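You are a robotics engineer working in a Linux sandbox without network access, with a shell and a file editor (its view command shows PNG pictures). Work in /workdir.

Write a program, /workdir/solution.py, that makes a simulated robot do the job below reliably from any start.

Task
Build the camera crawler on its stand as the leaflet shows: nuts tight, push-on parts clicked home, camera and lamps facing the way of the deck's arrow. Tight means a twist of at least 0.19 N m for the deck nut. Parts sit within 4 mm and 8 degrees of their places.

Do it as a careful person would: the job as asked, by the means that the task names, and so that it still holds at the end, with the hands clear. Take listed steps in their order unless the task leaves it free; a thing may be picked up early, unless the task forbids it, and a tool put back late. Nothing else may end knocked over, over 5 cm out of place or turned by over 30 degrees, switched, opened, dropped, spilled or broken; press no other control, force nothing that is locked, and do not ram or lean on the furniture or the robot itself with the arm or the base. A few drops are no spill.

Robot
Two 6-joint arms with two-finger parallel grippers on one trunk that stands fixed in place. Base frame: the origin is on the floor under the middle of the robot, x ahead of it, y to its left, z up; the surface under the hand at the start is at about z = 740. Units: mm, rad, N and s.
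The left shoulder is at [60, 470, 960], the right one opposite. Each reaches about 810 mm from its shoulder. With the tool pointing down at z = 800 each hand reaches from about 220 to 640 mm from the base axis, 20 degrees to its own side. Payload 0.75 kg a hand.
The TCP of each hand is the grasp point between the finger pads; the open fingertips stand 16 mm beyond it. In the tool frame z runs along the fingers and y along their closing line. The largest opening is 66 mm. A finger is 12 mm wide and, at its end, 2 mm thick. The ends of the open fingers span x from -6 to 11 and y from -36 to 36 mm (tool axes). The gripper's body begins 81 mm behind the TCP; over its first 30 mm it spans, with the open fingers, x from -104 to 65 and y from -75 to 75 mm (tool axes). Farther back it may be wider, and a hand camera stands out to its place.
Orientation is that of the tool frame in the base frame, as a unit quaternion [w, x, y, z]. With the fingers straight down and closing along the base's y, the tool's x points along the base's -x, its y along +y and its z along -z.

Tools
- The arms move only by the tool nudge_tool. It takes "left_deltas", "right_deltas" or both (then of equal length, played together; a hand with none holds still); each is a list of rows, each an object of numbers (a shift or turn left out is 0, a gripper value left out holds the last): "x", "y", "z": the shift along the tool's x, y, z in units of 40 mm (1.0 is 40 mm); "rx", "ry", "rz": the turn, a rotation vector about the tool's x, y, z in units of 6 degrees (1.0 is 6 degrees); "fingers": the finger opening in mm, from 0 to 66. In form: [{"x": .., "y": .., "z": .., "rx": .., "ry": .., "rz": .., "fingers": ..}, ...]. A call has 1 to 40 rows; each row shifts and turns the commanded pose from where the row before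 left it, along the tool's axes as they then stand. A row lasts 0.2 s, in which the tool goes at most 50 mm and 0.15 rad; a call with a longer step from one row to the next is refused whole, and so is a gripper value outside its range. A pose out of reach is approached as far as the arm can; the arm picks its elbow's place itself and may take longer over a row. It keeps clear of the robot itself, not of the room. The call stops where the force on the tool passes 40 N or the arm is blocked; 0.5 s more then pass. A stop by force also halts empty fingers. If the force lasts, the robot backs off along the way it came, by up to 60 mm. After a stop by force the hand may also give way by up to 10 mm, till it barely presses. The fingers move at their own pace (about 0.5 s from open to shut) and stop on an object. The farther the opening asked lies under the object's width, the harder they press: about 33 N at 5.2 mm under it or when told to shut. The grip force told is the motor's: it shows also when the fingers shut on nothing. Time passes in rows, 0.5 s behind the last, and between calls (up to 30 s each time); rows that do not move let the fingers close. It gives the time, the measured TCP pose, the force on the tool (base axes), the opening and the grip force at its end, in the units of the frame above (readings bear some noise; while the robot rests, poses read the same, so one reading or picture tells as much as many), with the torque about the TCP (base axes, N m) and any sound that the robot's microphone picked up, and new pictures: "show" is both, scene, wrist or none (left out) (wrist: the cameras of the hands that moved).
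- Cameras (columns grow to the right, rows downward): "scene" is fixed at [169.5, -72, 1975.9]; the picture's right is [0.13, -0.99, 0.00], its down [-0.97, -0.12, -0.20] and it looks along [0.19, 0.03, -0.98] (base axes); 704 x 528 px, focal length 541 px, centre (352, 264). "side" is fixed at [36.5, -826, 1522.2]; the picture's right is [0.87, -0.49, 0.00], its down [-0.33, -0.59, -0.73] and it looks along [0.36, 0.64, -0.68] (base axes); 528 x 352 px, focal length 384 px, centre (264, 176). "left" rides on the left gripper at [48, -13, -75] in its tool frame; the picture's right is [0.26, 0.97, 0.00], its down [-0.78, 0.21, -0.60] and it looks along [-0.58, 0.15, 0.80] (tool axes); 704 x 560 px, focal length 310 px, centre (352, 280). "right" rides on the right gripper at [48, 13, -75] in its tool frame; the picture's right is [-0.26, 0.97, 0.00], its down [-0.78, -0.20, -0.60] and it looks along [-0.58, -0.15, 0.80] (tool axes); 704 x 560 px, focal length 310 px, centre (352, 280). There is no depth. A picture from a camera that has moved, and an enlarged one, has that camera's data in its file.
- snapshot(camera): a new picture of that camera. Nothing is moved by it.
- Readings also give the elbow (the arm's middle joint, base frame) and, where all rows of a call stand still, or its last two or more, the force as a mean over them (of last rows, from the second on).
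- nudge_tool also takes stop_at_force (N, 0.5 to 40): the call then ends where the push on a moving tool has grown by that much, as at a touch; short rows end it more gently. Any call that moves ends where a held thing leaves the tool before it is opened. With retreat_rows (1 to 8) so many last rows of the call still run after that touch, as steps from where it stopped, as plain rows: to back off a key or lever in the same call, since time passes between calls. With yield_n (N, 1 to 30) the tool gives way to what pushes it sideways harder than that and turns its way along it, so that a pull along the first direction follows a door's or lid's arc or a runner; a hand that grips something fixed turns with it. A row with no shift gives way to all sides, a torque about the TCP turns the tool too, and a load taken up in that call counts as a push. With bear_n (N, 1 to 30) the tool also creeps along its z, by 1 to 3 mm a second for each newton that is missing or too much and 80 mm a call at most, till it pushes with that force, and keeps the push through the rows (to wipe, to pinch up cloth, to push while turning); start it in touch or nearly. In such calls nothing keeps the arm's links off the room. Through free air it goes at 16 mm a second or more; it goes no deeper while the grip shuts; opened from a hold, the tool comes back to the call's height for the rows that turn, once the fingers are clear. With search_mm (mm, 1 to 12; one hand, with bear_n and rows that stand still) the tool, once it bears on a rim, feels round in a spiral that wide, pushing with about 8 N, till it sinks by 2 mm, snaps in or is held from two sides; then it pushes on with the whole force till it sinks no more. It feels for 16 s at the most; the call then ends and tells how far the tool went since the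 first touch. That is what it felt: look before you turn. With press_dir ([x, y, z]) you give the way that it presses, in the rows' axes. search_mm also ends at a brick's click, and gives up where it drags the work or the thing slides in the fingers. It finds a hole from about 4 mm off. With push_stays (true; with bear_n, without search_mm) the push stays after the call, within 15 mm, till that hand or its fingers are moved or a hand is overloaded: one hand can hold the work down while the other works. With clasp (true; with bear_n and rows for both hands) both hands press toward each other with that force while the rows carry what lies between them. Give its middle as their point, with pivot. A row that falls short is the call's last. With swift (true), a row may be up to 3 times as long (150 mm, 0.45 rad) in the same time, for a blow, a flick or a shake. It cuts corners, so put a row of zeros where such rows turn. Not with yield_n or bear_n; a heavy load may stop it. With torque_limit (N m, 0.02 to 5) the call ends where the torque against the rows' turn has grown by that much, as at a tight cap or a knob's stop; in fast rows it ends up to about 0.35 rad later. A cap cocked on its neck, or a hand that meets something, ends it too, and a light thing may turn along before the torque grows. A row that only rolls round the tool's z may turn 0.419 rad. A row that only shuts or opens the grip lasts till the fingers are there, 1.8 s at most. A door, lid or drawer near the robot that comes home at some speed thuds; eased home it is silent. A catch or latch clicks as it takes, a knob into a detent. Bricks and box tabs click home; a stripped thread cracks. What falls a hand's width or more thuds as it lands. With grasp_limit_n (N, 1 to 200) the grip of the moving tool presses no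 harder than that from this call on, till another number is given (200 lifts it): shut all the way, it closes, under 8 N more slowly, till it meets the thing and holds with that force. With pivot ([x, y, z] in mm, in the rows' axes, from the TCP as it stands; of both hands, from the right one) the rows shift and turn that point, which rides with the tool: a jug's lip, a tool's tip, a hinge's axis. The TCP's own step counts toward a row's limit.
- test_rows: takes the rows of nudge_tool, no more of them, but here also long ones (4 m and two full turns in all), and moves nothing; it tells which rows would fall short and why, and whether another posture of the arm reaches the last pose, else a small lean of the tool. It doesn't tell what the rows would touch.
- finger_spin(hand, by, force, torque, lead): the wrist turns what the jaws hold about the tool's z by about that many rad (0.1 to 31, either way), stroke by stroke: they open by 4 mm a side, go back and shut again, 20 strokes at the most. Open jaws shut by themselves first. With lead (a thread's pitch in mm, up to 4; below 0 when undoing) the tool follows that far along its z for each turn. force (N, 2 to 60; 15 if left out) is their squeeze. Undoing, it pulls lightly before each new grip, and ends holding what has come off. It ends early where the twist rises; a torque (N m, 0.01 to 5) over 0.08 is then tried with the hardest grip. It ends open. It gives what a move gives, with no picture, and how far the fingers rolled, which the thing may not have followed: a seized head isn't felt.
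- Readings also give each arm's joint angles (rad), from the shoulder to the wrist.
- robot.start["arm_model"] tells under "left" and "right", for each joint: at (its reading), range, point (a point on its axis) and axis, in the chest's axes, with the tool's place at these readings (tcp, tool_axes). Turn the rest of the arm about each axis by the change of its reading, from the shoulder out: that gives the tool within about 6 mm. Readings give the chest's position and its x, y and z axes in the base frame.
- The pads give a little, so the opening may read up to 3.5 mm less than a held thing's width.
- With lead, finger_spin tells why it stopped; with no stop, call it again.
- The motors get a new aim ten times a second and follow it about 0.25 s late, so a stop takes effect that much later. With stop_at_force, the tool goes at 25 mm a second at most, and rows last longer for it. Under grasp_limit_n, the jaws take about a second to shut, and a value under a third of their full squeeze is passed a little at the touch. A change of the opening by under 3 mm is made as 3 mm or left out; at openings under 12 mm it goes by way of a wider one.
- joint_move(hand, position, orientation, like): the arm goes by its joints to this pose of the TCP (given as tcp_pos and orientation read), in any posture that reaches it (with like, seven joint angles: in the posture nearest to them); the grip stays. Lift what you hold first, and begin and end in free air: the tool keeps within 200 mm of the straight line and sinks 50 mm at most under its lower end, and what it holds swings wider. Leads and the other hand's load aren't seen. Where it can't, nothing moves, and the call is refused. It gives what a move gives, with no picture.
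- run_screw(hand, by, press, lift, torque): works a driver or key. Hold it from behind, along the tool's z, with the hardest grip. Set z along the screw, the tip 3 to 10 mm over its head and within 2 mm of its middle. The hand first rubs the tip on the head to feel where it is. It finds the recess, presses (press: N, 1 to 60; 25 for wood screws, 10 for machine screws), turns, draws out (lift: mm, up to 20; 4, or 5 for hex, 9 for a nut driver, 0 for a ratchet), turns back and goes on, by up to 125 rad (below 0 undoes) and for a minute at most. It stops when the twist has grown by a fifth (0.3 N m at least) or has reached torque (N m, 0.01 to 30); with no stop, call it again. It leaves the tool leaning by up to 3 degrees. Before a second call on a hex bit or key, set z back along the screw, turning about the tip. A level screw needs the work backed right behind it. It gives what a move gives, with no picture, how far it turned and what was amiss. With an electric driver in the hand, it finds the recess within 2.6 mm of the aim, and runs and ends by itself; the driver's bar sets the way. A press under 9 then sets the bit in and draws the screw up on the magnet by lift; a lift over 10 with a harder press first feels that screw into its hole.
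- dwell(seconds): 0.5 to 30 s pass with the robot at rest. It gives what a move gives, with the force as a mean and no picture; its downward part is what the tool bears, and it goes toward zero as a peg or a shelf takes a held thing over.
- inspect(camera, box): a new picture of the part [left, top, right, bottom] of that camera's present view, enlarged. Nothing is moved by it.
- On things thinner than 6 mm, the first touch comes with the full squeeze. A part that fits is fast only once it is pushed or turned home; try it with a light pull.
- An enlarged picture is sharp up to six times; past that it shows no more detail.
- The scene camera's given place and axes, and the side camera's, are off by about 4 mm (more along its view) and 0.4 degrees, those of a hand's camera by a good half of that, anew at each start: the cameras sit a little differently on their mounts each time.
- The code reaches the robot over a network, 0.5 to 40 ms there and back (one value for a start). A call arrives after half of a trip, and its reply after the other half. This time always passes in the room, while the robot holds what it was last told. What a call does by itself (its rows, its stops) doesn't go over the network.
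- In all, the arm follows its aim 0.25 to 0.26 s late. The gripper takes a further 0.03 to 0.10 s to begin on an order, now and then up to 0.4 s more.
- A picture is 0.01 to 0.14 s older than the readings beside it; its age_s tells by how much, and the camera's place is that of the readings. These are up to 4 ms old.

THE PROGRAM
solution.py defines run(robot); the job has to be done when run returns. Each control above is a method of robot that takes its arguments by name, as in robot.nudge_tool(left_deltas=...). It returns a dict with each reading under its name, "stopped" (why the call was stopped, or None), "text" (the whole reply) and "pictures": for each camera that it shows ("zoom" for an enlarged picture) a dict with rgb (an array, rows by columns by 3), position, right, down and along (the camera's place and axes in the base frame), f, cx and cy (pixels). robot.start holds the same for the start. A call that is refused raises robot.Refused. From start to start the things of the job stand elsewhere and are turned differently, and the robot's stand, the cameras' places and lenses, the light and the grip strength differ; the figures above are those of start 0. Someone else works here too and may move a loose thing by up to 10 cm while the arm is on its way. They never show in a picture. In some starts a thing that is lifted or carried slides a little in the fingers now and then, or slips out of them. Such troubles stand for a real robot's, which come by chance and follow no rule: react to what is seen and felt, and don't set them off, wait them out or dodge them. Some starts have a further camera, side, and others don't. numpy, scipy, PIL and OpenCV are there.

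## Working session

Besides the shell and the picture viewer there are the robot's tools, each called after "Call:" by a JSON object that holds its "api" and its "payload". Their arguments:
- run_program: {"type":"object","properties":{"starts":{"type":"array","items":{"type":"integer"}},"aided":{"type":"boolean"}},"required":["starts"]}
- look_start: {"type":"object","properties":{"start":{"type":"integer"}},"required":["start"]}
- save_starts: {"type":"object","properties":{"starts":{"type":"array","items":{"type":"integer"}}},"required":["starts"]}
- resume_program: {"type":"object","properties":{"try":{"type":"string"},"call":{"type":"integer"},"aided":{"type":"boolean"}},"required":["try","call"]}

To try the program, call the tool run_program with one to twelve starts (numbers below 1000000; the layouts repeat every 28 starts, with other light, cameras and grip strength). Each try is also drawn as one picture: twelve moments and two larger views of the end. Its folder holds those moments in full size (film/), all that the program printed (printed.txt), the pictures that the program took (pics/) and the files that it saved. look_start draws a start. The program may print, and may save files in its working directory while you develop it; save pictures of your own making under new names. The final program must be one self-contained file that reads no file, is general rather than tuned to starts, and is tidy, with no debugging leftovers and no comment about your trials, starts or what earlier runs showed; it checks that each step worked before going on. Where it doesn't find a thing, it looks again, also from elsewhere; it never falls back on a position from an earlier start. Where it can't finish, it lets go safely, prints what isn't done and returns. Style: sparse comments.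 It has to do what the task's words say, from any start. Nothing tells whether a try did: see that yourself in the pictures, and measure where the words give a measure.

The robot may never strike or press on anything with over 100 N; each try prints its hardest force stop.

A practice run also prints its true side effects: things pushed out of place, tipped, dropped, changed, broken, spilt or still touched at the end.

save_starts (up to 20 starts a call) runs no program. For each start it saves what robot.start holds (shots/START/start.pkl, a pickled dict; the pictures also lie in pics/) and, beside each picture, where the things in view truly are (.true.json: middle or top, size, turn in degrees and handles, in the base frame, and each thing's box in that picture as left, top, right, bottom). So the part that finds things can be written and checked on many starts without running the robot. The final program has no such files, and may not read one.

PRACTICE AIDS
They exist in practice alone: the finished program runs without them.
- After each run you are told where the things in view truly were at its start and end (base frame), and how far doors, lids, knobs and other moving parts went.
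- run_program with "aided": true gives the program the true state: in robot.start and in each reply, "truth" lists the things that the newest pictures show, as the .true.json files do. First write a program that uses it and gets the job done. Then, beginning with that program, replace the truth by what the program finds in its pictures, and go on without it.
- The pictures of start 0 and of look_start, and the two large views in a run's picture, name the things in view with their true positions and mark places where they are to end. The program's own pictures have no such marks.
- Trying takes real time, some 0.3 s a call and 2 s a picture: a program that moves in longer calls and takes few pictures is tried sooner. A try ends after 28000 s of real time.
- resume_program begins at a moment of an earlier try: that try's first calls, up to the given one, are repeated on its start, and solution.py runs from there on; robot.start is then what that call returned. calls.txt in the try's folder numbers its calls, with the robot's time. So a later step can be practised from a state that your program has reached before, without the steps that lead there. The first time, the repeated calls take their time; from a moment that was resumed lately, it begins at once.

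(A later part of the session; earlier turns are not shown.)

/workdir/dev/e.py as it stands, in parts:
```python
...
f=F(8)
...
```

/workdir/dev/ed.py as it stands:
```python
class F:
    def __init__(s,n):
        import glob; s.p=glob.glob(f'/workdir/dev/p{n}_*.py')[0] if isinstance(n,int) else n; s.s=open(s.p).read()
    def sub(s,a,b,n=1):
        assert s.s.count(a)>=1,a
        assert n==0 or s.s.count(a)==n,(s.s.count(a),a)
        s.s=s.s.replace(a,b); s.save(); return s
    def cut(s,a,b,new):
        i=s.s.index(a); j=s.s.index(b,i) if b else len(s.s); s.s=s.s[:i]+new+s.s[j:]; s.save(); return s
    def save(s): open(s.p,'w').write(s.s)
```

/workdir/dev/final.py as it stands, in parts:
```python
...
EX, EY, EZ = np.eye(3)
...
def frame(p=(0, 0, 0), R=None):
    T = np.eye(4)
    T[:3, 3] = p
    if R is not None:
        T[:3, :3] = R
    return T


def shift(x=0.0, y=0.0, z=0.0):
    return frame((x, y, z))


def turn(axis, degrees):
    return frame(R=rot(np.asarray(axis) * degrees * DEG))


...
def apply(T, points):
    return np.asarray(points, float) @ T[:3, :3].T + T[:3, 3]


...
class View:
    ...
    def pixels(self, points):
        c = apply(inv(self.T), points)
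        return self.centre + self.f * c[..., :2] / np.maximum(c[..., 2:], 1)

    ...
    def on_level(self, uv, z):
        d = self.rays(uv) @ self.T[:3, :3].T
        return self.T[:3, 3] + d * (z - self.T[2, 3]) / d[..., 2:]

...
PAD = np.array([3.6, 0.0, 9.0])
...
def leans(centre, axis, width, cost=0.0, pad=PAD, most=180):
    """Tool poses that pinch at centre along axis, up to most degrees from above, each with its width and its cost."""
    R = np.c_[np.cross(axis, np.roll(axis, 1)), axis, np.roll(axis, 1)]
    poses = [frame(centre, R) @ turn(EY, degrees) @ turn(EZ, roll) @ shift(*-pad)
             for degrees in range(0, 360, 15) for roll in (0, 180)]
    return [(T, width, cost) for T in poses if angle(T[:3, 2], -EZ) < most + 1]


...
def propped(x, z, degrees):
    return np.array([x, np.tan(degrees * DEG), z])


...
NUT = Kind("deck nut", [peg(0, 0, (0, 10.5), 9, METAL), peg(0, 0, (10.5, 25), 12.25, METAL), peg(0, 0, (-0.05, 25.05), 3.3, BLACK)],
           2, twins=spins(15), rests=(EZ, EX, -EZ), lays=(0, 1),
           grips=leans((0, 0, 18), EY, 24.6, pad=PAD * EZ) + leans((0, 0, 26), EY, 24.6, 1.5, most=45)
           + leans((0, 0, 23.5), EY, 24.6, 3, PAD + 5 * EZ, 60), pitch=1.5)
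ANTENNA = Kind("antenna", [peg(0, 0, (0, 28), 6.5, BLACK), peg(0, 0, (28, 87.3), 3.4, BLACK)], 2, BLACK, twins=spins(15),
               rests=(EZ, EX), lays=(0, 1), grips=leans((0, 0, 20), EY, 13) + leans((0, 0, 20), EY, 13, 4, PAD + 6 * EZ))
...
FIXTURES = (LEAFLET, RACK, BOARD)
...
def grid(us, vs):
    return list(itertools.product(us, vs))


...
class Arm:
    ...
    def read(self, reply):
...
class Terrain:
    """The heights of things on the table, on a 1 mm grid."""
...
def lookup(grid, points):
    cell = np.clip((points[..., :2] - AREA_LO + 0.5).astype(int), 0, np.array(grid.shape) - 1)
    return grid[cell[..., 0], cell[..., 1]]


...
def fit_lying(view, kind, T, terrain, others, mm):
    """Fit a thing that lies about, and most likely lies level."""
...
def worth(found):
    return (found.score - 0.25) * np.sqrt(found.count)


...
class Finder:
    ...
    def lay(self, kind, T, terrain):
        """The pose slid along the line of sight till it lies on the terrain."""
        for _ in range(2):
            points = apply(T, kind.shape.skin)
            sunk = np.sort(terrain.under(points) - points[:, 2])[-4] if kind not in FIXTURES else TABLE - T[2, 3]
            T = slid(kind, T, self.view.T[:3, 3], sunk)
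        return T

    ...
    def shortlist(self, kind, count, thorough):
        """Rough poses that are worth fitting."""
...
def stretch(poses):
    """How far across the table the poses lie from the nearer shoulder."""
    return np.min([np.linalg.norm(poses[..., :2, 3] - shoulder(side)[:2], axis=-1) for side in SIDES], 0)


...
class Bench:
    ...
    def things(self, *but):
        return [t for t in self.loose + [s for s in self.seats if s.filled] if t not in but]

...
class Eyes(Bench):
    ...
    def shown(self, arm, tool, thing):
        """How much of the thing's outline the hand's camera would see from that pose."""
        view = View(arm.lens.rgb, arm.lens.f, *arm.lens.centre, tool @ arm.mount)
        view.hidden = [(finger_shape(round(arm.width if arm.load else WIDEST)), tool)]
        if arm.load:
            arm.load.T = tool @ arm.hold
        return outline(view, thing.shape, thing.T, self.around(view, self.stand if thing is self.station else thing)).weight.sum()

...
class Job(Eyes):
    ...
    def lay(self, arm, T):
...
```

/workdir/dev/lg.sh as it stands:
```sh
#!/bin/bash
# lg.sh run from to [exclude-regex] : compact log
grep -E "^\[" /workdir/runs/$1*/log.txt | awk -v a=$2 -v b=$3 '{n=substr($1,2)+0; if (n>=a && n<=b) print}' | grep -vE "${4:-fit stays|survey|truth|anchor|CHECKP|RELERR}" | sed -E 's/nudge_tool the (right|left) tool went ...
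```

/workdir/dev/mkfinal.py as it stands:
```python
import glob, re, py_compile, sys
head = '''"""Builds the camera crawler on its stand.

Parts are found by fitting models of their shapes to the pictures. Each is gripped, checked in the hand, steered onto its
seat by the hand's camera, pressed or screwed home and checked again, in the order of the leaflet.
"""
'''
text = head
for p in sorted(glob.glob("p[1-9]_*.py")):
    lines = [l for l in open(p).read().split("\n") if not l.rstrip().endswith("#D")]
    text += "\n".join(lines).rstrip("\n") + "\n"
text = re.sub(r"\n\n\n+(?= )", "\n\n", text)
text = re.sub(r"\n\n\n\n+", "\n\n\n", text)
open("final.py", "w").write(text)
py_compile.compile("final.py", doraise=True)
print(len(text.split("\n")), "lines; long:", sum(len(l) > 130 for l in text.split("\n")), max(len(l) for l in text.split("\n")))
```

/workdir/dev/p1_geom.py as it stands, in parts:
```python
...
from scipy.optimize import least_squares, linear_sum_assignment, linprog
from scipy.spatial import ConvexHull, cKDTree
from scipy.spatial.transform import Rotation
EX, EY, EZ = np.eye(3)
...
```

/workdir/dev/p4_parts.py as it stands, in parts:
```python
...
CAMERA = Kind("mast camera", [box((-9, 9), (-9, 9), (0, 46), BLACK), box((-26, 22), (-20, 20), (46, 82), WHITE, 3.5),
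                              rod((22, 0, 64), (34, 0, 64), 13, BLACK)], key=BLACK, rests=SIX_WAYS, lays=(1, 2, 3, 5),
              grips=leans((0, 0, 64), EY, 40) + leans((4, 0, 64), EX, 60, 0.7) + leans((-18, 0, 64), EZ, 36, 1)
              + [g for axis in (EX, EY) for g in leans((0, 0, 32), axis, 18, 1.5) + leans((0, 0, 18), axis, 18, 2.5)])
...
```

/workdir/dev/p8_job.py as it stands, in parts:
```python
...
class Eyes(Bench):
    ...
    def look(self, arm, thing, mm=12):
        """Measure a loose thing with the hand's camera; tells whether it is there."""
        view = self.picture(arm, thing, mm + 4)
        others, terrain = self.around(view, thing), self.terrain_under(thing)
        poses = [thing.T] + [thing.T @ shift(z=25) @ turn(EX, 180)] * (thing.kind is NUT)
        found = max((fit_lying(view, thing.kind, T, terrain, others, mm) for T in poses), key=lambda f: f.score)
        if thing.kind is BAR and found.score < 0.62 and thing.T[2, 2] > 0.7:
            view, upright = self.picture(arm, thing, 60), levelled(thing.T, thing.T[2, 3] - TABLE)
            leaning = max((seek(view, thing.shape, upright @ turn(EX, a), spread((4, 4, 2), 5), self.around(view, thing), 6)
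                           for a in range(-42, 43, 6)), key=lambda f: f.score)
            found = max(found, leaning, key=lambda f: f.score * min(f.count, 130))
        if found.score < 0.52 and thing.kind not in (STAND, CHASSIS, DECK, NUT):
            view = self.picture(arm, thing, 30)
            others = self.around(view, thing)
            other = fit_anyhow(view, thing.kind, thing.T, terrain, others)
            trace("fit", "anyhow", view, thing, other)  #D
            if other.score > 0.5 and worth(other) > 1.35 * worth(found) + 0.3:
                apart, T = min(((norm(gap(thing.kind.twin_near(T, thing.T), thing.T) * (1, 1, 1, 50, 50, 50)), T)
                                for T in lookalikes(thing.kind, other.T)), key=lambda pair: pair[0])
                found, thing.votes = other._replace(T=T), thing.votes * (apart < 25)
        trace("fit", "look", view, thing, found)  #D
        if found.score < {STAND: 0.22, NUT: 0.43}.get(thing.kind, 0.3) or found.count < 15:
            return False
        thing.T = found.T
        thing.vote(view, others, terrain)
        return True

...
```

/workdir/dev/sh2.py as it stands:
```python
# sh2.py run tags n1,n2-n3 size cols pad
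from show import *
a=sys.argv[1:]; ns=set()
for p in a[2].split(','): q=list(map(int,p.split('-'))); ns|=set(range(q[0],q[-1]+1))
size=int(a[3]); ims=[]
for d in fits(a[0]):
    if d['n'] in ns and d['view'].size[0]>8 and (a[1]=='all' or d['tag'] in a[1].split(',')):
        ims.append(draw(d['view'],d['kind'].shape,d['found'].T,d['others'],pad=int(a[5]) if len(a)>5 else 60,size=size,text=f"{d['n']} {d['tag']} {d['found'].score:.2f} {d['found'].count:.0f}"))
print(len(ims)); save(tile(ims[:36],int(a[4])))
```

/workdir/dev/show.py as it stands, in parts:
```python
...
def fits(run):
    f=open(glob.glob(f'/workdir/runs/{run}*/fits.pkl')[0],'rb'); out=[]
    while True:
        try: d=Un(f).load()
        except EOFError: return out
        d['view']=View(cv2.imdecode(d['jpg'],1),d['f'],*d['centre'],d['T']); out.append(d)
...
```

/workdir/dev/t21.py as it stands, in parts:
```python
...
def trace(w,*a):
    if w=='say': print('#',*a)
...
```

```bash
cd /workdir/dev; cat show.py | head -24 | cut -c1-220; cat > t98.py <<'EOF'
from show import *
import glob
WAYS=[shift(z=64) @ turn(EX,a) @ shift(z=-64) for a in (0,90,180,270)]
for run in sorted(p.split('/')[3] for p in glob.glob('/workdir/runs/06[24]*/fits.pkl')):
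    for d in fits(run):
        if d['kind'] is CAMERA and d['tag']=='look' and d['view'].size[0]>8:
            T=d['found'].T; low=apply(T,CAMERA.shape.skin)[:,2].min()
            if low>745: continue
            terrain=Terrain([])
            fs=[fit_lying(d['view'],CAMERA,T@S,terrain,d['others'],4) for S in WAYS]
            w=[worth(f) for f in fs]
            print(run[-4:],d['n'],'up',T[2,:3].round(0),' '.join(f'{f.score:.2f}/{f.count:.0f}/{worth(f):.1f}' for f in fs),'<<<' if max(w[1:])>w[0] else '')
EOF
time python3 t98.py
```

```text
# show.py run [tags] [from] [to] [size] [cols]: overlay of the logged fits
from lib import *
R=None; src=open('/workdir/dev/dev.py').read(); exec(src[src.index('class Un'):src.index('def trace')])
def fits(run):
    f=open(glob.glob(f'/workdir/runs/{run}*/fits.pkl')[0],'rb'); out=[]
    while True:
        try: d=Un(f).load()
        except EOFError: return out
        d['view']=View(cv2.imdecode(d['jpg'],1),d['f'],*d['centre'],d['T']); out.append(d)
if __name__=='__main__':
    a=sys.argv[1:]+[None]*6; tags=(a[1] or 'all').split(','); lo,hi=int(a[2] or 0),int(a[3] or 99999); size=int(a[4] or 330); ims=[]
    for d in fits(a[0]):
        if ('all' in tags or d['tag'] in tags) and lo<=d['n']<=hi and d['view'].size[0]>8:
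            ims.append(draw(d['view'],d['kind'].shape,d['found'].T,d['others'],pad=40,size=size,text=f"{d['n']} {d['tag']} {d['found'].score:.2f} {d['found'].count:.0f}"))
    print(len(ims)); save(tile(ims[:40],int(a[5] or 1500//size)))
2037 151 up [-0.  1.  0.] 0.71/188/6.4 0.37/170/1.6 0.51/174/3.4 0.52/117/3.0 
2037 174 up [ 0. -0. -1.] 0.80/154/6.8 0.20/137/-0.6 0.67/80/3.7 0.30/107/0.5 
2038 970 up [-0.  1. -0.] 0.78/207/7.6 0.40/191/2.1 0.59/163/4.3 0.44/192/2.6 
2038 1022 up [ 1. -0. -0.] 0.80/188/7.6 0.29/182/0.6 0.57/162/4.1 0.33/161/1.0 
2039 143 up [ 0.  1. -0.] 0.81/174/7.4 0.44/171/2.4 0.55/167/3.9 0.48/132/2.7 
2039 167 up [-0.  1. -0.] 0.79/177/7.2 0.41/171/2.1 0.57/157/4.0 0.53/121/3.0 
2039 1190 up [-0.  1. -0.] 0.79/156/6.7 0.43/155/2.3 0.61/134/4.2 0.53/116/3.1 
2040 145 up [-0.  1.  0.] 0.74/144/5.9 0.42/140/2.0 0.55/150/3.6 0.56/94/3.0 
2040 147 up [-0.  1.  0.] 0.80/167/7.1 0.42/137/2.0 0.62/141/4.4 0.54/106/3.0 
2040 171 up [-0.  1. -0.] 0.75/155/6.2 0.40/156/1.9 0.54/149/3.6 0.62/115/4.0 
2043 187 up [-0.  1.  0.] 0.83/164/7.4 0.53/174/3.6 0.62/157/4.7 0.61/148/4.4 
2043 212 up [-0.  1. -0.] 0.78/163/6.7 0.42/143/2.0 0.51/164/3.3 0.52/108/2.8 
2043 983 up [0. 1. 0.] 0.80/165/7.1 0.44/198/2.7 0.62/153/4.6 0.54/141/3.5 
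2044 908 up [-0. -1. -0.] 0.50/171/3.3 0.56/109/3.3 0.74/174/6.5 0.44/135/2.2 <<<
2044 910 up [-0. -1. -0.] 0.53/165/3.6 0.50/116/2.7 0.75/170/6.6 0.39/173/1.8 <<<
2044 934 up [-0. -1. -0.] 0.68/108/4.4 0.67/87/3.9 0.76/109/5.3 0.42/155/2.1 <<<
2044 980 up [-0. -1. -0.] 0.51/168/3.3 0.54/117/3.1 0.81/176/7.4 0.41/170/2.0 <<<
2044 1013 up [-0. -1. -0.] 0.67/199/6.0 0.48/132/2.7 0.63/146/4.6 0.45/158/2.6 
2044 1040 up [ 0.  0. -1.] 0.81/182/7.5 0.50/143/3.0 0.67/110/4.4 0.39/136/1.6 
2044 1081 up [-0. -0. -1.] 0.77/154/6.5 0.38/135/1.5 0.68/115/4.5 0.38/154/1.6 
2045 1051 up [-0.  1. -0.] 0.83/156/7.3 0.45/155/2.5 0.67/137/4.9 0.58/110/3.5 
2045 1223 up [-0.  1. -0.] 0.82/161/7.2 0.39/189/1.9 0.69/135/5.1 0.62/118/4.1 
2046 275 up [-0.  1.  0.] 0.74/177/6.6 0.40/163/1.9 0.57/157/4.0 0.54/111/3.1 
2046 299 up [ 0.  1. -0.] 0.75/173/6.6 0.43/172/2.3 0.56/171/4.1 0.49/136/2.8 
2046 324 up [0. 1. 0.] 0.80/166/7.1 0.40/198/2.2 0.62/151/4.6 0.55/137/3.5 
2046 1251 up [-0.  1. -0.] 0.78/161/6.8 0.46/187/2.8 0.55/171/3.9 0.58/155/4.1 
2047 218 up [0. 1. 0.] 0.80/162/7.0 0.33/167/1.1 0.52/163/3.5 0.58/109/3.4 
2047 241 up [ 0.  1. -0.] 0.77/189/7.1 0.44/168/2.5 0.61/143/4.3 0.53/167/3.7 
2047 265 up [-0.  0. -1.] 0.73/164/6.2 0.24/164/-0.1 0.56/103/3.2 0.30/143/0.6 
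2048 339 up [-0.  1. -0.] 0.77/127/5.9 0.36/178/1.5 0.51/155/3.3 0.70/106/4.6 
2048 341 up [ 0.  1. -0.] 0.75/153/6.2 0.38/195/1.7 0.52/166/3.5 0.58/139/3.9 
2048 365 up [-0.  1. -0.] 0.77/173/6.8 0.36/174/1.4 0.58/149/4.1 0.73/115/5.1 
2048 1175 up [ 0.  1. -0.] 0.75/162/6.4 0.45/196/2.8 0.58/164/4.2 0.59/154/4.2 
2049 166 up [0. 1. 0.] 0.78/167/6.9 0.42/199/2.5 0.56/163/4.0 0.62/155/4.6 
2049 187 up [ 0.  1. -0.] 0.77/173/6.8 0.40/175/2.0 0.59/151/4.2 0.75/115/5.4 
2050 927 up [-0.  1. -0.] 0.82/155/7.1 0.49/149/2.9 0.68/133/5.0 0.53/108/2.9 
real	0m29.904s
user	0m29.603s
sys	0m0.721s
```

```bash
cd /workdir/dev; bash lg.sh 064_start2049 285 335 'reach|nudge|stays|survey|heldfar' 150 | head -24; bash lg.sh 064_start2048 250 290 'reach|nudge|stays|survey|heldfar' 150 | head -20; python3 sh2.py 064_start2049 held,look 290-312 500 3 500
```

```text
[286] CHECKPOINT 0 clock 629.9 real 689 cpu 141
[289] look lamp 0.74 77 [2.5 1.1 -0. -0. 0.1 1.4] at [414.5 -58.4 751.7] [1.3 -10.2 -0.5 -3.]
[299] pinch 26.80 29 [1. -1.3 -0. -0.4 -0.2 -0.1]
[302] held lamp 0.55 47 [0.3 -0.3 -1.8 -0.3 0.3 -0.6] at [412. -57.6 801.9] [1.3 -13.4 -0.6 -4.7]
[304] held lamp 0.55 48 [0.3 -0.1 -0.3 -0.2 0.3 -0.] at [491.2 567. 767.8] [1.3 -13. -0.6 -4.7]
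[306] lower 8 [4.2 -4.4 6.2 -0.1 -0.4 -0.2] (array([-3.2, -4. , 10.5]), 'left', array([0.53, 0.86, 1.4 , -0.71, 1.38, -0.72]), array([493., 579., 780.
[307] lower 8 [4.3 -4.3 5.7 -0.1 -0.6 -0.2] (array([-4. , -5.3, 12.]), 'left', array([0.53, 0.86, 1.4 , -0.71, 1.38, -0.72]), array([493., 579., 780.]
[308] lower 8 [3.8 -3.8 5.4 0.1 -0.4 -0.6] (array([-0.8, -2.2, 14.]), 'left', array([0.53, 0.86, 1.4 , -0.7 , 1.38, -0.72]), array([493., 580., 779.])
[309] lower 8 [3.9 -3.4 4.9 0.2 -0.7 -0.6] (array([-1.4, -5.2, 15.6]), 'left', array([0.53, 0.86, 1.4 , -0.7 , 1.38, -0.72]), array([493., 580., 779.]
[309] TROUBLE the hand met something 
[311] held lamp 0.57 48 [0.2 -0.1 0.1 0.1 0.4 0.1] at [485.8 578.9 768.4] [1.3 -12.6 -0.6 -4.7]
[313] held lamp 0.53 48 [-0.2 -0. 0.1 0.1 -0.2 0.] at [332.8 161. 773.2] [1.3 -12.2 -0.6 -4.7]
[330] station [385.28 34.59] 70.41 57.74 57.74
[330] snags [np.int64(0)]
[330] CHECKPOINT 0 clock 697.0 real 786 cpu 174
[332] look lamp 0.75 77 [2.1 0.7 0.1 -0.1 -0.1 -0.2] at [324.5 156.9 740.1] [1.3 -11.8 -0.6 -4.7]
[251] CHECKPOINT 0 clock 593.5 real 700 cpu 163
[254] look lamp 0.70 80 [-0.3 -0.4 0.1 0.3 -0. -0.2] at [394.2 -78.4 751.8] [-0. -10.5 -2.1 -3.9]
[262] pinch 27.00 29 [-0.4 0.4 0.1 0.1 -0.2 -0.1]
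[265] held lamp 0.64 47 [-0.4 -0.3 0. -0.2 -0.7 -0.6] at [393.5 -78.4 804.5] [-0.1 -13.8 -2.1 -5.7]
[267] held lamp 0.54 47 [0.5 -0.1 -0.4 -0.3 0.8 0.] at [498.8 569.4 764.8] [-0.1 -13.3 -2.1 -5.7]
[269] lower 8 [2.2 -3.5 5. -0.1 -0.4 -0.1] (array([-5.2, -4.6, 8.6]), 'left', array([0.51, 0.89, 1.33, -0.63, 1.42, -0.73]), array([503., 581., 780.])
[270] lower 8 [3.2 -2. 4.5 0. -0.1 -0.2] (array([-6.9, -4.5, 10.2]), 'left', array([0.51, 0.89, 1.32, -0.62, 1.43, -0.74]), array([504., 583., 780.]),
[271] lower 8 [3.2 -1.9 3.6 0.2 -0.5 -0.3] (array([-4.1, -4.6, 12.1]), 'left', array([0.51, 0.89, 1.32, -0.62, 1.42, -0.73]), array([504., 583., 779.]
[279] CHECKPOINT 0 clock 642.4 real 737 cpu 166
[282] look lamp 0.71 78 [1.2 -2.3 -14.9 0.1 0.4 -1.9] at [608.3 -59.9 751.1] [0. -0.2 -0.1 -0.9]
[285] anyhow lamp 0.53 127 [-0.1 0.2 0.3 -0.1 0. 0.2] at [608.1 -59.7 751.5] [0.5 -3.5 0. -1.4]
[285] look lamp 0.52 127 [0.2 -0.5 0.4 -0. -0. 0.2] at [608.4 -60.3 751.5] [0.5 -3.5 0. -1.4]
[287] look lamp 0.61 130 [-0.1 -0.2 -0.1 -0. -0. -0.3] at [608. -59.9 751.3] [1.4 -5.3 0. -1.8]
[289] look lamp 0.69 109 [0. 0.3 0.1 -0.1 -0. -0.1] at [608. -59.6 751.4] [2.1 -7.5 0. -2.]
[289] TROUBLE the lamp can't be got at 
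3
```

View /workdir/pics/m.png

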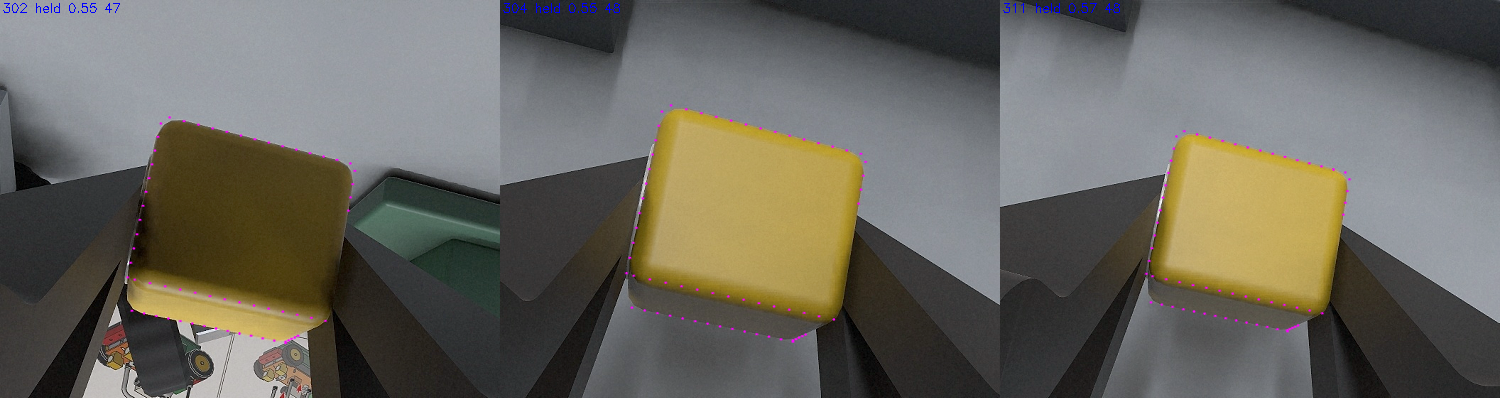

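```bash
cd /workdir/runs; python3 - <<'EOF'
import cv2,glob,numpy as np
ims=[]
for s,k in (('064_start2049','04_*'),('064_start2048','03_*')):
    f=sorted(glob.glob(f'{s}/film/{k}'))[0]; print(f); ims.append(cv2.imread(f))
cv2.imwrite('/workdir/pics/m.png',np.hstack(ims))
EOF
cd ../dev; grep -n 'def bare_ground\|self.ground' p[6-8]_*.py | cut -c1-190; grep -n 'def free_places' -A24 p7_plan.py | cut -c1-190
```

```text
064_start2049/film/04_444s.png
064_start2048/film/03_290s.png
p7_plan.py:448:        self.arms, self.loose, self.seats, self.station, self.tow, self.ground = arms, [], [], None, None, None
p7_plan.py:507:        terrain, ground = Terrain(things), self.ground.copy()
p7_plan.py:511:        from_edge = lookup(cv2.distanceTransform(self.ground, cv2.DIST_L2, 5), options.part[:, :3, 3])
p8_job.py:160:        if self.ground is None:
p8_job.py:161:            self.ground = finder.ground()
p8_job.py:435:        ground, tools, costs = cv2.erode(self.ground, np.ones((61, 61))), [], []
p8_job.py:539:            cv2.circle(self.ground, (T[:2, 3] - AREA_LO).astype(int)[::-1].tolist(), 45, 0, -1)
p8_job.py:915:        places = free_places(self.arms, thing.kind, Terrain(self.things(thing) + self.seats), self.ground)
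p8_job.py:916:        usable = lookup(self.ground, arm.pick.part[:3, 3]) and not self.in_the_way(Thing(thing.kind, arm.pick.part), 0)
275:def free_places(arms, kind, terrain, ground, many=False):
276-    """Poses on clear, level ground in which a thing of that kind can be put down: some for both arms, some roomy for each."""
277-    def clearance(free):
278-        return 4 * cv2.distanceTransform(free.astype(np.uint8), cv2.DIST_L2, 5)
279-
280-    def best_spots(radius):
281-        spots, picked = ground_spots[ground_spots[:, 3] > radius + 6], []
282-        far = np.array([np.linalg.norm(spots[:, :2] - shoulder(arm.side)[:2], axis=1) for arm in arms])
283-        tight = 2 * np.maximum(radius + 20 - spots[:, 3], 0) + 2 * np.maximum(radius + 45 - spots[:, 4], 0)
284-        tight += 2 * np.maximum(np.abs(spots[:, 1]) - 580, 0)
285-        for cost, count in ((far.max(0), 7), *((np.abs(d - 450) + 0.1 * far.max(0) - np.minimum(spots[:, 4], 130), 4) for d in far)):
286-            cost = cost + tight / (1 + 3 * many)
287-            for _ in range(min(count * (1 + 2 * many), len(spots))):
288-                picked.append(spots[cost.argmin(), :3])
289-                cost[np.linalg.norm(spots[:, :2] - picked[-1][:2], axis=1) < 60 - 30 * many] += 1000
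290-        return picked
291-
292-    heights, ground_spots = cv2.dilate(terrain.heights, np.ones((3, 3)))[::4, ::4], []
293-    for level in (TABLE, TABLE + 9):
294-        flat, roomy = clearance((np.abs(heights - level) < 1) & ground[::4, ::4]), clearance(heights < level + 10)
295-        ground_spots += [(*(AREA_LO + (4 * i, 4 * j)), level, flat[i, j], roomy[i, j]) for i, j in np.argwhere(flat > 15)
296-                         if i % (3 - many) == j % (3 - many) == 0]
297-    ground_spots, places = np.reshape(ground_spots, (-1, 5)), []
298-    for rest in kind.lays:
299-        spots = best_spots(max(np.linalg.norm(apply(rest, kind.shape.skin)[:, :2], axis=1).max(), 12))
```

View /workdir/pics/m.png

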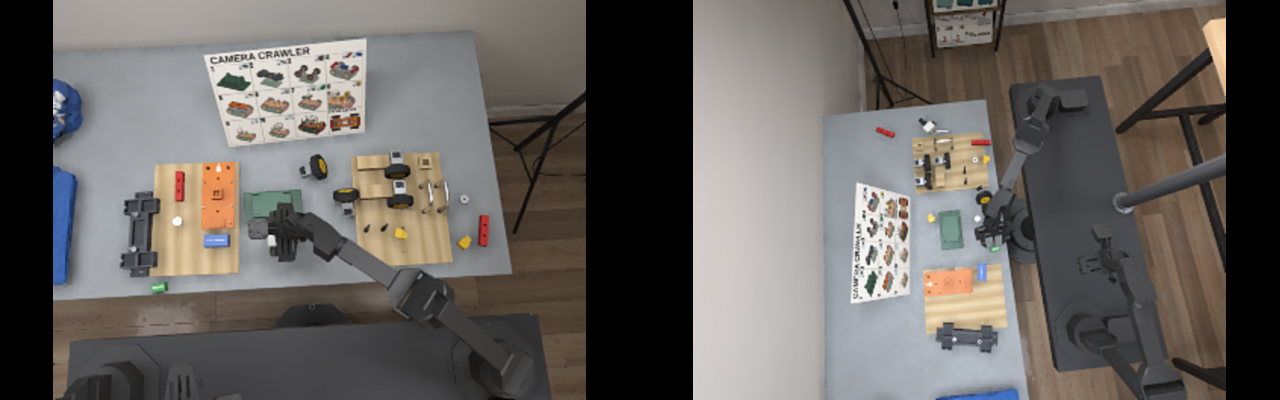

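```bash
cd /workdir/dev; cp p8_job.py p8_job.064; python3 - <<'EOF'
from ed import *
f=F(8)
f.sub('''        trace("fit", "look", view, thing, found)  #D
''','''        if thing.kind is CAMERA:
            # Its head alone fits with the mast on any side.
            found = max([found] + [fit_lying(view, CAMERA, found.T @ shift(z=64) @ turn(EX, a) @ shift(z=-64), terrain, others, 4)
                                   for a in (90, 180, 270)], key=worth)
        trace("fit", "look", view, thing, found)  #D
''')
EOF
diff p8_job.064 p8_job.py; grep -n '^MARKS' -A10 p[4-6]_*.py | cut -c1-150; python3 mkfinal.py; cat > unused.py <<'EOF'
import ast,sys,re,collections
src=open('final.py').read(); tree=ast.parse(src)
names=collections.Counter(re.findall(r'[A-Za-z_]\w*',src))
for n in ast.walk(tree):
    if isinstance(n,(ast.FunctionDef,ast.ClassDef)) and names[n.name]==1 and not n.name.startswith('__'): print('unused def',n.name,n.lineno)
    if isinstance(n,ast.Attribute) and isinstance(n.ctx,ast.Store) and names[n.attr]==1: print('attr',n.attr,n.lineno)
    if isinstance(n,ast.alias) and names[n.asname or n.name]==1: print('import',n.name)
for n in tree.body:
    if isinstance(n,ast.Assign):
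        for t in ast.walk(n):
            if isinstance(t,ast.Name) and isinstance(t.ctx,ast.Store) and names[t.id]==1 and t.id!='_': print('global',t.id,t.lineno)
import builtins
top={n.name for n in tree.body if isinstance(n,(ast.FunctionDef,ast.ClassDef))}|{t.id for n in tree.body if not isinstance(n,(ast.FunctionDef,ast.ClassDef)) for t in ast.walk(n) if isinstance(t,ast.Name) and isinstance(t.ctx,ast.Store)}|{(a.asname or a.name) for a in ast.walk(tree) if isinstance(a,ast.alias)}|set(dir(builtins))
def funcs(body):
    for n in body:
        if isinstance(n,ast.FunctionDef): yield n
        elif isinstance(n,ast.ClassDef): yield from funcs(n.body)
for f in funcs(tree.body):
    st={t.id for t in ast.walk(f) if isinstance(t,ast.Name) and isinstance(t.ctx,ast.Store)}|{a.arg for a in ast.walk(f) if isinstance(a,ast.arg)}
    inner={t.name for t in ast.walk(f) if isinstance(t,ast.FunctionDef)}|{t.name for t in ast.walk(f) if isinstance(t,ast.ExceptHandler) and t.name}
    ld={t.id for t in ast.walk(f) if isinstance(t,ast.Name) and isinstance(t.ctx,ast.Load)}
    if st-ld-{'_','self'}: print('local unused',f.name,f.lineno,st-ld-{'_','self'})
    if ld-st-inner-top: print('UNDEFINED',f.name,f.lineno,ld-st-inner-top)
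EOF
python3 unused.py; awk 'length>140{print FILENAME":"FNR": "length}' final.py | wc -l; sed -n '/^def run/,$p' final.py; sed -n '/    def build/,/^def run/p' final.py
```

```text
243a244,247
>         if thing.kind is CAMERA:
>             # Its head alone fits with the mast on any side.
>             found = max([found] + [fit_lying(view, CAMERA, found.T @ shift(z=64) @ turn(EX, a) @ shift(z=-64), terrain, others, 4)
>                                    for a in (90, 180, 270)], key=worth)
p4_parts.py:183:MARKS = {
p4_parts.py-184-    WHEEL: mark(EZ, 15.3, grid((-7, 0, 7), (-12, -7, -2)), grid((-8, 0, 8), (7, 11, 15)), [turn(EY, a) for a in (90, 180, 270)]),
p4_parts.py-185-    LAMP: mark(EX, 14.5, grid((-4, 0, 4), (20, 24, 28)), grid((-9.3, 9.3), (14.7, 33.3)), spins(90)[1:]),
p4_parts.py-186-    BUMPER: mark(EZ, 20, grid((-1, 1), (-17, -15, 15, 17)), grid((-3, 3), (-28, 0, 28)),
p4_parts.py-187-                 [shift(z=10) @ turn(EY, 90) @ shift(z=-10)]),
p4_parts.py-188-    BATTERY: mark(EZ, 13.5, grid(range(-24, 25, 2), (-1.5, 0, 1.5)), grid(range(-24, 25, 8), (-9, 9)), [turn(EX, 180)]),
p4_parts.py-189-    RECEIVER: mark(EZ, 12, grid((-1.5, 0, 1.5), range(-13, 14)), grid((-7.5, 7.5), range(-12, 13, 6)),
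p4_parts.py-190-                   [turn(EY, a) for a in (90, 180, 270)]),
p4_parts.py-191-    NUT: mark(EZ, 25, grid((-1, 1), (-1, 1)), grid((-5, 5), (-5, 5)), []),
p4_parts.py-192-}
3040 lines; long: 47 161
unused def run 3030
import cKDTree
14
def run(robot):
    job = Job(robot)
    try:
        job.build()
    except (Trouble, ValueError, robot.Refused) as trouble:
        print(f"Stopped: {trouble}.")
    finally:
        job.stand_down()
        undone = [seat.kind.name for seat in job.seats if not seat.done] if job.seats else ["everything"]
        print(f"Not done: {', '.join(undone)}." if undone else "The crawler is built.")
    def build(self):
        failures, most, troubled, checked = 0, 0, False, False
        for _ in range(160):
            done = sum(s.done for s in self.seats)
            if done > most:
                failures, most = 0, done
            if self.seats and done == len(self.seats):
                if checked:
                    return
                checked = True
                self.doubt()
            try:
                if troubled:
                    self.empty_hands()
                    self.survey()
                    self.level_crawler()
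                troubled, self.last_hold = False, None
                self.advance()
            except (Trouble, ValueError, self.robot.Refused) as trouble:
                failures, troubled = failures + (3 if isinstance(trouble, Missing) else 1), True
                if failures > PATIENCE:
                    raise
                if self.last_hold:
                    self.shunned[self.last_hold[0]][self.last_hold[1]] += 3
                if failures % 4 == 3:
                    self.doubt()
        raise Trouble("it takes too many steps")

    def stand_down(self):
        """Put down what is held, if need be just where it was taken from, and park the arms."""
        with suppress(Trouble, ValueError, self.robot.Refused):
            self.empty_hands()
        for arm in self.arms:
            with suppress(Trouble, ValueError, self.robot.Refused):
                if arm.load:
                    self.travel(arm, raised(arm, arm.pick.tool, 60))
                    arm.line(shift(z=-Terrain(self.things(arm.load)).room(apply(arm.pose @ arm.hold, arm.load.shape.skin))) @ arm.pose)
                    self.let_go(arm)
                self.park(arm)


def run(robot):
```

```bash
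cd /workdir/dev; env | grep -i 'thread'; head -5 lib.py | cut -c1-200; sed -i 's/from scipy.spatial import ConvexHull, cKDTree/from scipy.spatial import ConvexHull/' p1_geom.py; grep -n cKDTree p[1-9]_*.py dev.py; awk 'length>135 && !/#D$/{print FILENAME":"FNR": "$0}' p[1-9]_*.py
```

```text
from util import *
import time,pickle,sys
def trace(*a): pass
def use(*ps):
    for p in ps: f=glob.glob(f'/workdir/dev/p{p}_*.py')[0]; exec(compile(open(f).read(),f,'exec'),globals())
p4_parts.py:124:              rests=(propped(0, 1, 25.6), EZ, propped(1, 0, 22.5), propped(-1, 0, 22.5), propped(0, -1, 23.8), -EY, EY), lays=(0, 2, 3, 5),
p4_parts.py:153:            grips=leans((0, 0, 92), EY, 10, pad=PAD - EZ) + leans((38, 0, 50), EX, 10, 3) + leans((38, 0, 50), EX, 10, 4, PAD + 6.5 * EZ))
p5_arm.py:265:     sizes = np.array([[0.03] * 6, [0.3] * 3 + [0.3 * DEG] * 3, [5, 5, 1.2, 0.007, 0.007, 0.001]] * 2 + [[4, 4, 7, 0.007, 0.007, 0.007]] +
p6_find.py:130:         leaning = max((search(tipped(kind, S, terrain), spread((mm, mm, 1), (1.5, 1.5, 5)), mm) for S in (T, found.T)), key=lambda f: f.score)
p6_find.py:252:         blue = cv2.morphologyEx((self.odds[..., BLUE] > np.where(self.rims, 0.8, 1.6)).astype(np.uint8), cv2.MORPH_CLOSE, np.ones((7, 7)))
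p6_find.py:334:                 found.append(Find(best * lens.grain(c) ** 2 * (1 - 0.01 * n), frame(lens.on_level(lens.pixels(c) + at - r, c[2]) - c) @ T))
p6_find.py:367:                 if merit < max(0.75 * pool[0].merit, 0.35 * max(p[0].merit for p in pools)) or len(picked) > len(kind.rests) + 3 * (kind in FIXTURES):
p6_find.py:387:             if len(things) < count and merit > 0.3 * max(f.merit for f in pool) > 0 and (kind in FIXTURES or self.open[uv[:, 1], uv[:, 0]].mean() > 0.5):
p6_find.py:402:                 pairs = [(self.lay(kind, T, terrain), self.lay(kind, T, table)) for T in self.shortlist(kind, count - len(things), thorough)]
p7_plan.py:369:             costs = cost + strain(arm, path, 25) + 3 * ((out / (out[-1] - out[0] + 1e-6)).imag * abs(out[-1] - out[0]) * abs(out) / 580 ** 2) ** 2
p7_plan.py:394:     """Poses of the stand in which the arms can build the crawler with little handling, the best first, each with the tow that gets it there."""
p7_plan.py:535:                     table[-1][n] = best_route(start, goal, self.places(part.kind, [t for t in things if t is not part], many=True), relays=range(5))
p8_job.py:191:                     poses, costs = viewpoints(arm, Terrain(self.things()), target.middle, np.add((0, 50), distance + 0.7 * target.shape.reach))
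p8_job.py:278:                 f = seek(view, thing.shape, T, pinched(view.hand, T, (mm, 1 if len(depths) > 1 else 0.4, mm), degrees), others, mm, depths=depths)
p8_job.py:295:         for farther in (((1.2, 18, 1.2), (0, -10, 10, -22, 22)), ((3, 10, 3), (0,), slides), ((8, 18, 8), range(-90, 91, 15), [(0, 0)], (0, -9, 9))):
p8_job.py:338:         poses = [raised(arm, shift(x, y) @ hover, z) for step, z in ((55, 20), (85, 80)) for x, y in grid(*[step * np.arange(-2, 3)] * 2)]
p8_job.py:340:         yield from sorted(poses, key=lambda T: 0.6 * norm(gap(T, hover)[:3]) + max(300 - T[0, 3], 0) - min(self.shown(arm, T, base), 220))[:2]
p8_job.py:447:                 costs.append(20 * np.mean((terrain.under(ahead, 3) > low + 3) | (lookup(ground, ahead) == 0)) + stretch(frame(ahead.mean(0))) / 25)
p8_job.py:599:                              start=frame(pin) @ turn(EZ, a) @ frame(-pin) @ stand.T) for a in (0, -4, 4, -8, 8)), key=lambda f: f.score)
p8_job.py:748:         arm, tool = self.handiest(shift(z=lift) @ (seat.T @ seat.kind.twins[:24 if seat.kind in (NUT, ANTENNA) else 1, None] @ poses).reshape(-1, 4, 4), opening)
p8_job.py:760:         """A push on its end can leave the light crawler ridden up on the stand's tabs: draw it off them and down. Tells whether it had to."""
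p8_job.py:922:         parts = np.concatenate([np.reshape(back, (-1, 4, 4)), (np.reshape(places, (-1, 1, 4, 4)) @ thing.kind.twins).reshape(-1, 4, 4)])
```

```bash
cd /workdir/dev; python3 mkfinal.py; cp final.py final_before.py; python3 - <<'EOF'
from ed import *
def wrap(n, after, indent, before):
    F(n).sub(before + " " + after, before + "\n" + " " * indent + after)
wrap(4, "lays=(0, 2, 3, 5),", 13, "propped(0, -1, 23.8), -EY, EY),")
wrap(4, "+ leans((38, 0, 50), EX, 10, 4, PAD + 6.5 * EZ))", 11, "leans((38, 0, 50), EX, 10, 3)")
wrap(6, "key=lambda f: f.score)", 22, "for S in (T, found.T)),")
wrap(6, "cv2.MORPH_CLOSE, np.ones((7, 7)))", 32, "0.8, 1.6)).astype(np.uint8),")
wrap(6, "frame(lens.on_level(lens.pixels(c) + at - r, c[2]) - c) @ T))", 34, "(1 - 0.01 * n),")
F(6).sub("if merit < max(0.75 * pool[0].merit, 0.35 * max(p[0].merit for p in pools)) or len(picked) > len(kind.rests) + 3 * (kind in FIXTURES):",
 "if (merit < max(0.75 * pool[0].merit, 0.35 * max(p[0].merit for p in pools))\n                        or len(picked) > len(kind.rests) + 3 * (kind in FIXTURES)):")
F(6).sub("if len(things) < count and merit > 0.3 * max(f.merit for f in pool) > 0 and (kind in FIXTURES or self.open[uv[:, 1], uv[:, 0]].mean() > 0.5):",
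 "if (len(things) < count and merit > 0.3 * max(f.merit for f in pool) > 0\n                    and (kind in FIXTURES or self.open[uv[:, 1], uv[:, 0]].mean() > 0.5)):")
wrap(6, "for T in self.shortlist(kind, count - len(things), thorough)]", 25, "self.lay(kind, T, table))")
F(7).sub("3 * ((out / (out[-1] - out[0] + 1e-6)).imag * abs(out[-1] - out[0]) * abs(out) / 580 ** 2) ** 2", "3 * ((out / (out[-1] - out[0] + 1e-6)).imag\n                                                       * abs(out[-1] - out[0]) * abs(out) / 580 ** 2) ** 2")
wrap(7, "each with the tow that gets it there.", 4, "the best first,")
wrap(7, "relays=range(5))", 46, "if t is not part], many=True),")
wrap(8, "np.add((0, 50), distance + 0.7 * target.shape.reach))", 46, "Terrain(self.things()), target.middle,")
wrap(8, "others, mm, depths=depths)", 25, "else 0.4, mm), degrees),")
wrap(8, "((8, 18, 8), range(-90, 91, 15), [(0, 0)], (0, -9, 9))):", 24, "((3, 10, 3), (0,), slides),")
wrap(8, "for step, z in ((55, 20), (85, 80)) for x, y in grid(", 17, "shift(x, y) @ hover, z)")
wrap(8, "- min(self.shown(arm, T, base), 220))[:2]", 26, "max(300 - T[0, 3], 0)")
wrap(8, "+ stretch(frame(ahead.mean(0))) / 25)", 29, "(lookup(ground, ahead) == 0))")
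wrap(8, "key=lambda f: f.score)", 20, "for a in (0, -4, 4, -8, 8)),")
wrap(8, "@ poses).reshape(-1, 4, 4), opening)", 51, "in (NUT, ANTENNA) else 1, None]")
wrap(8, "Tells whether it had to.", 8, "draw it off them and down.")
wrap(8, "(np.reshape(places, (-1, 1, 4, 4)) @ thing.kind.twins).reshape(-1, 4, 4)])", 32, "np.reshape(back, (-1, 4, 4)),")
EOF
python3 - <<'EOF'
import re
s=open('mkfinal.py').read()
s=s.replace('text = re.sub(r"\\n\\n\\n+(?= )"', 'text = text.replace("def run(robot):\\n", "def run(robot):\\n    cv2.setNumThreads(1)\\n")\ntext = re.sub(r"\\n\\n\\n+(?= )"')
open('mkfinal.py','w').write(s)
EOF
python3 mkfinal.py; python3 unused.py; python3 - <<'EOF'
import ast
def norm(p):
    t=ast.parse(open(p).read())
    for n in ast.walk(t):
        if isinstance(n,ast.Constant) and isinstance(n.value,str): n.value=' '.join(n.value.split())
    return ast.unparse(t).split('\n')
import difflib
print('\n'.join(difflib.unified_diff(norm('final_before.py'),norm('final.py'),n=0,lineterm='')))
EOF
grep -c '#' final.py; grep -n '#' final.py | cut -c1-160; cat t21.py | head -20 | cut -c1-160
```

```text
3040 lines; long: 47 161
3062 lines; long: 27 137
unused def run 3051
--- 
+++ 
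@@ -2740,0 +2741 @@
+    cv2.setNumThreads(1)
10
22:# ---------------------------------------------------------------- frames
92:# ---------------------------------------------------------------- solids
230:# ---------------------------------------------------------------- pictures
522:# ---------------------------------------------------------------- kinematics
576:# ---------------------------------------------------------------- the kit
770:# ---------------------------------------------------------------- the arms
1057:# ---------------------------------------------------------------- finding things
1470:# ---------------------------------------------------------------- planning
2079:# ---------------------------------------------------------------- the job
2317:            # Its head alone fits with the mast on any side.
from lib import *
def trace(w,*a):
    if w=='say': print('#',*a)
import lib; lib.trace=trace
def tl(T): return angle(T[:3,2],-EZ)
def rest_of(t): return int(np.argmax([max((r[2,:3]@S[:3,:3].T)@t.T[2,:3] for S in t.kind.twins) for r in t.kind.rests]))
def dump(s,b,t):
    ter=Terrain(b.things()); im=cv2.applyColorMap(np.uint8(np.clip(np.sqrt((ter.heights-TABLE)/130),0,1)*255),cv2.COLORMAP_VIRIDIS); im[b.ground==0]//=2
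    P=lambda p:(int(p[1]-AREA_LO[1]),int(p[0]-AREA_LO[0]))
    for a in b.arms: cv2.circle(im,P(shoulder(a.side)),590,(255,255,255),1)
    o=b.places(t.kind,b.things(t))
    for p in np.unique(np.round((o.part@np.r_[t.shape.middle,1])[:,:2]),axis=0): cv2.circle(im,P(p),5,(0,0,255),-1)
    cv2.circle(im,P(t.middle),30,(255,0,255),2); cv2.polylines(im,[np.array([P(p) for p in apply(b.station.T,[(125,78,0),(125,-78,0),(-125,-78,0),(-125,78,0)])]
    im=im[::-1,::-1][150:,240:].copy(); cv2.putText(im,f'{s} {t.kind.name}',(5,40),0,1.4,(255,255,255),2)
    cv2.imwrite(f'/tmp/gap{s}_{t.kind.name[:3]}.png',im)
    pickle.dump(dict(loose=[(KINDS.index(x.kind),x.T) for x in b.loose],i=b.loose.index(t),st=b.station.T,tow=b.tow,filled=[x.filled for x in b.seats]),open(f'/
class Sim(Job):
    def __init__(b,s):
        Bench.__init__(b,[A('left'),A('right')]); b.ground=np.load(f'/tmp/ground{s}.npy'); b.loose=found(s); b.out=[]; b.s=s; b.n=0
    def take(b,t,plan):
```

```bash
cd /workdir; cp dev/final.py solution.py; cp dev/final.py dev/final_v1.py; python3 -c "import solution; print(solution.run)"; grep -n 'open(\|pickle\|trace\|print(' solution.py | grep -v 'self.open\|def open' | cut -c1-140
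```

```text
<function run at 0x7f533a353b00>
1336:    def reopen(self):
2206:            finder.reopen()
3057:        print(f"Stopped: {trouble}.")
3061:        print(f"Not done: {', '.join(undone)}." if undone else "The crawler is built.")
```

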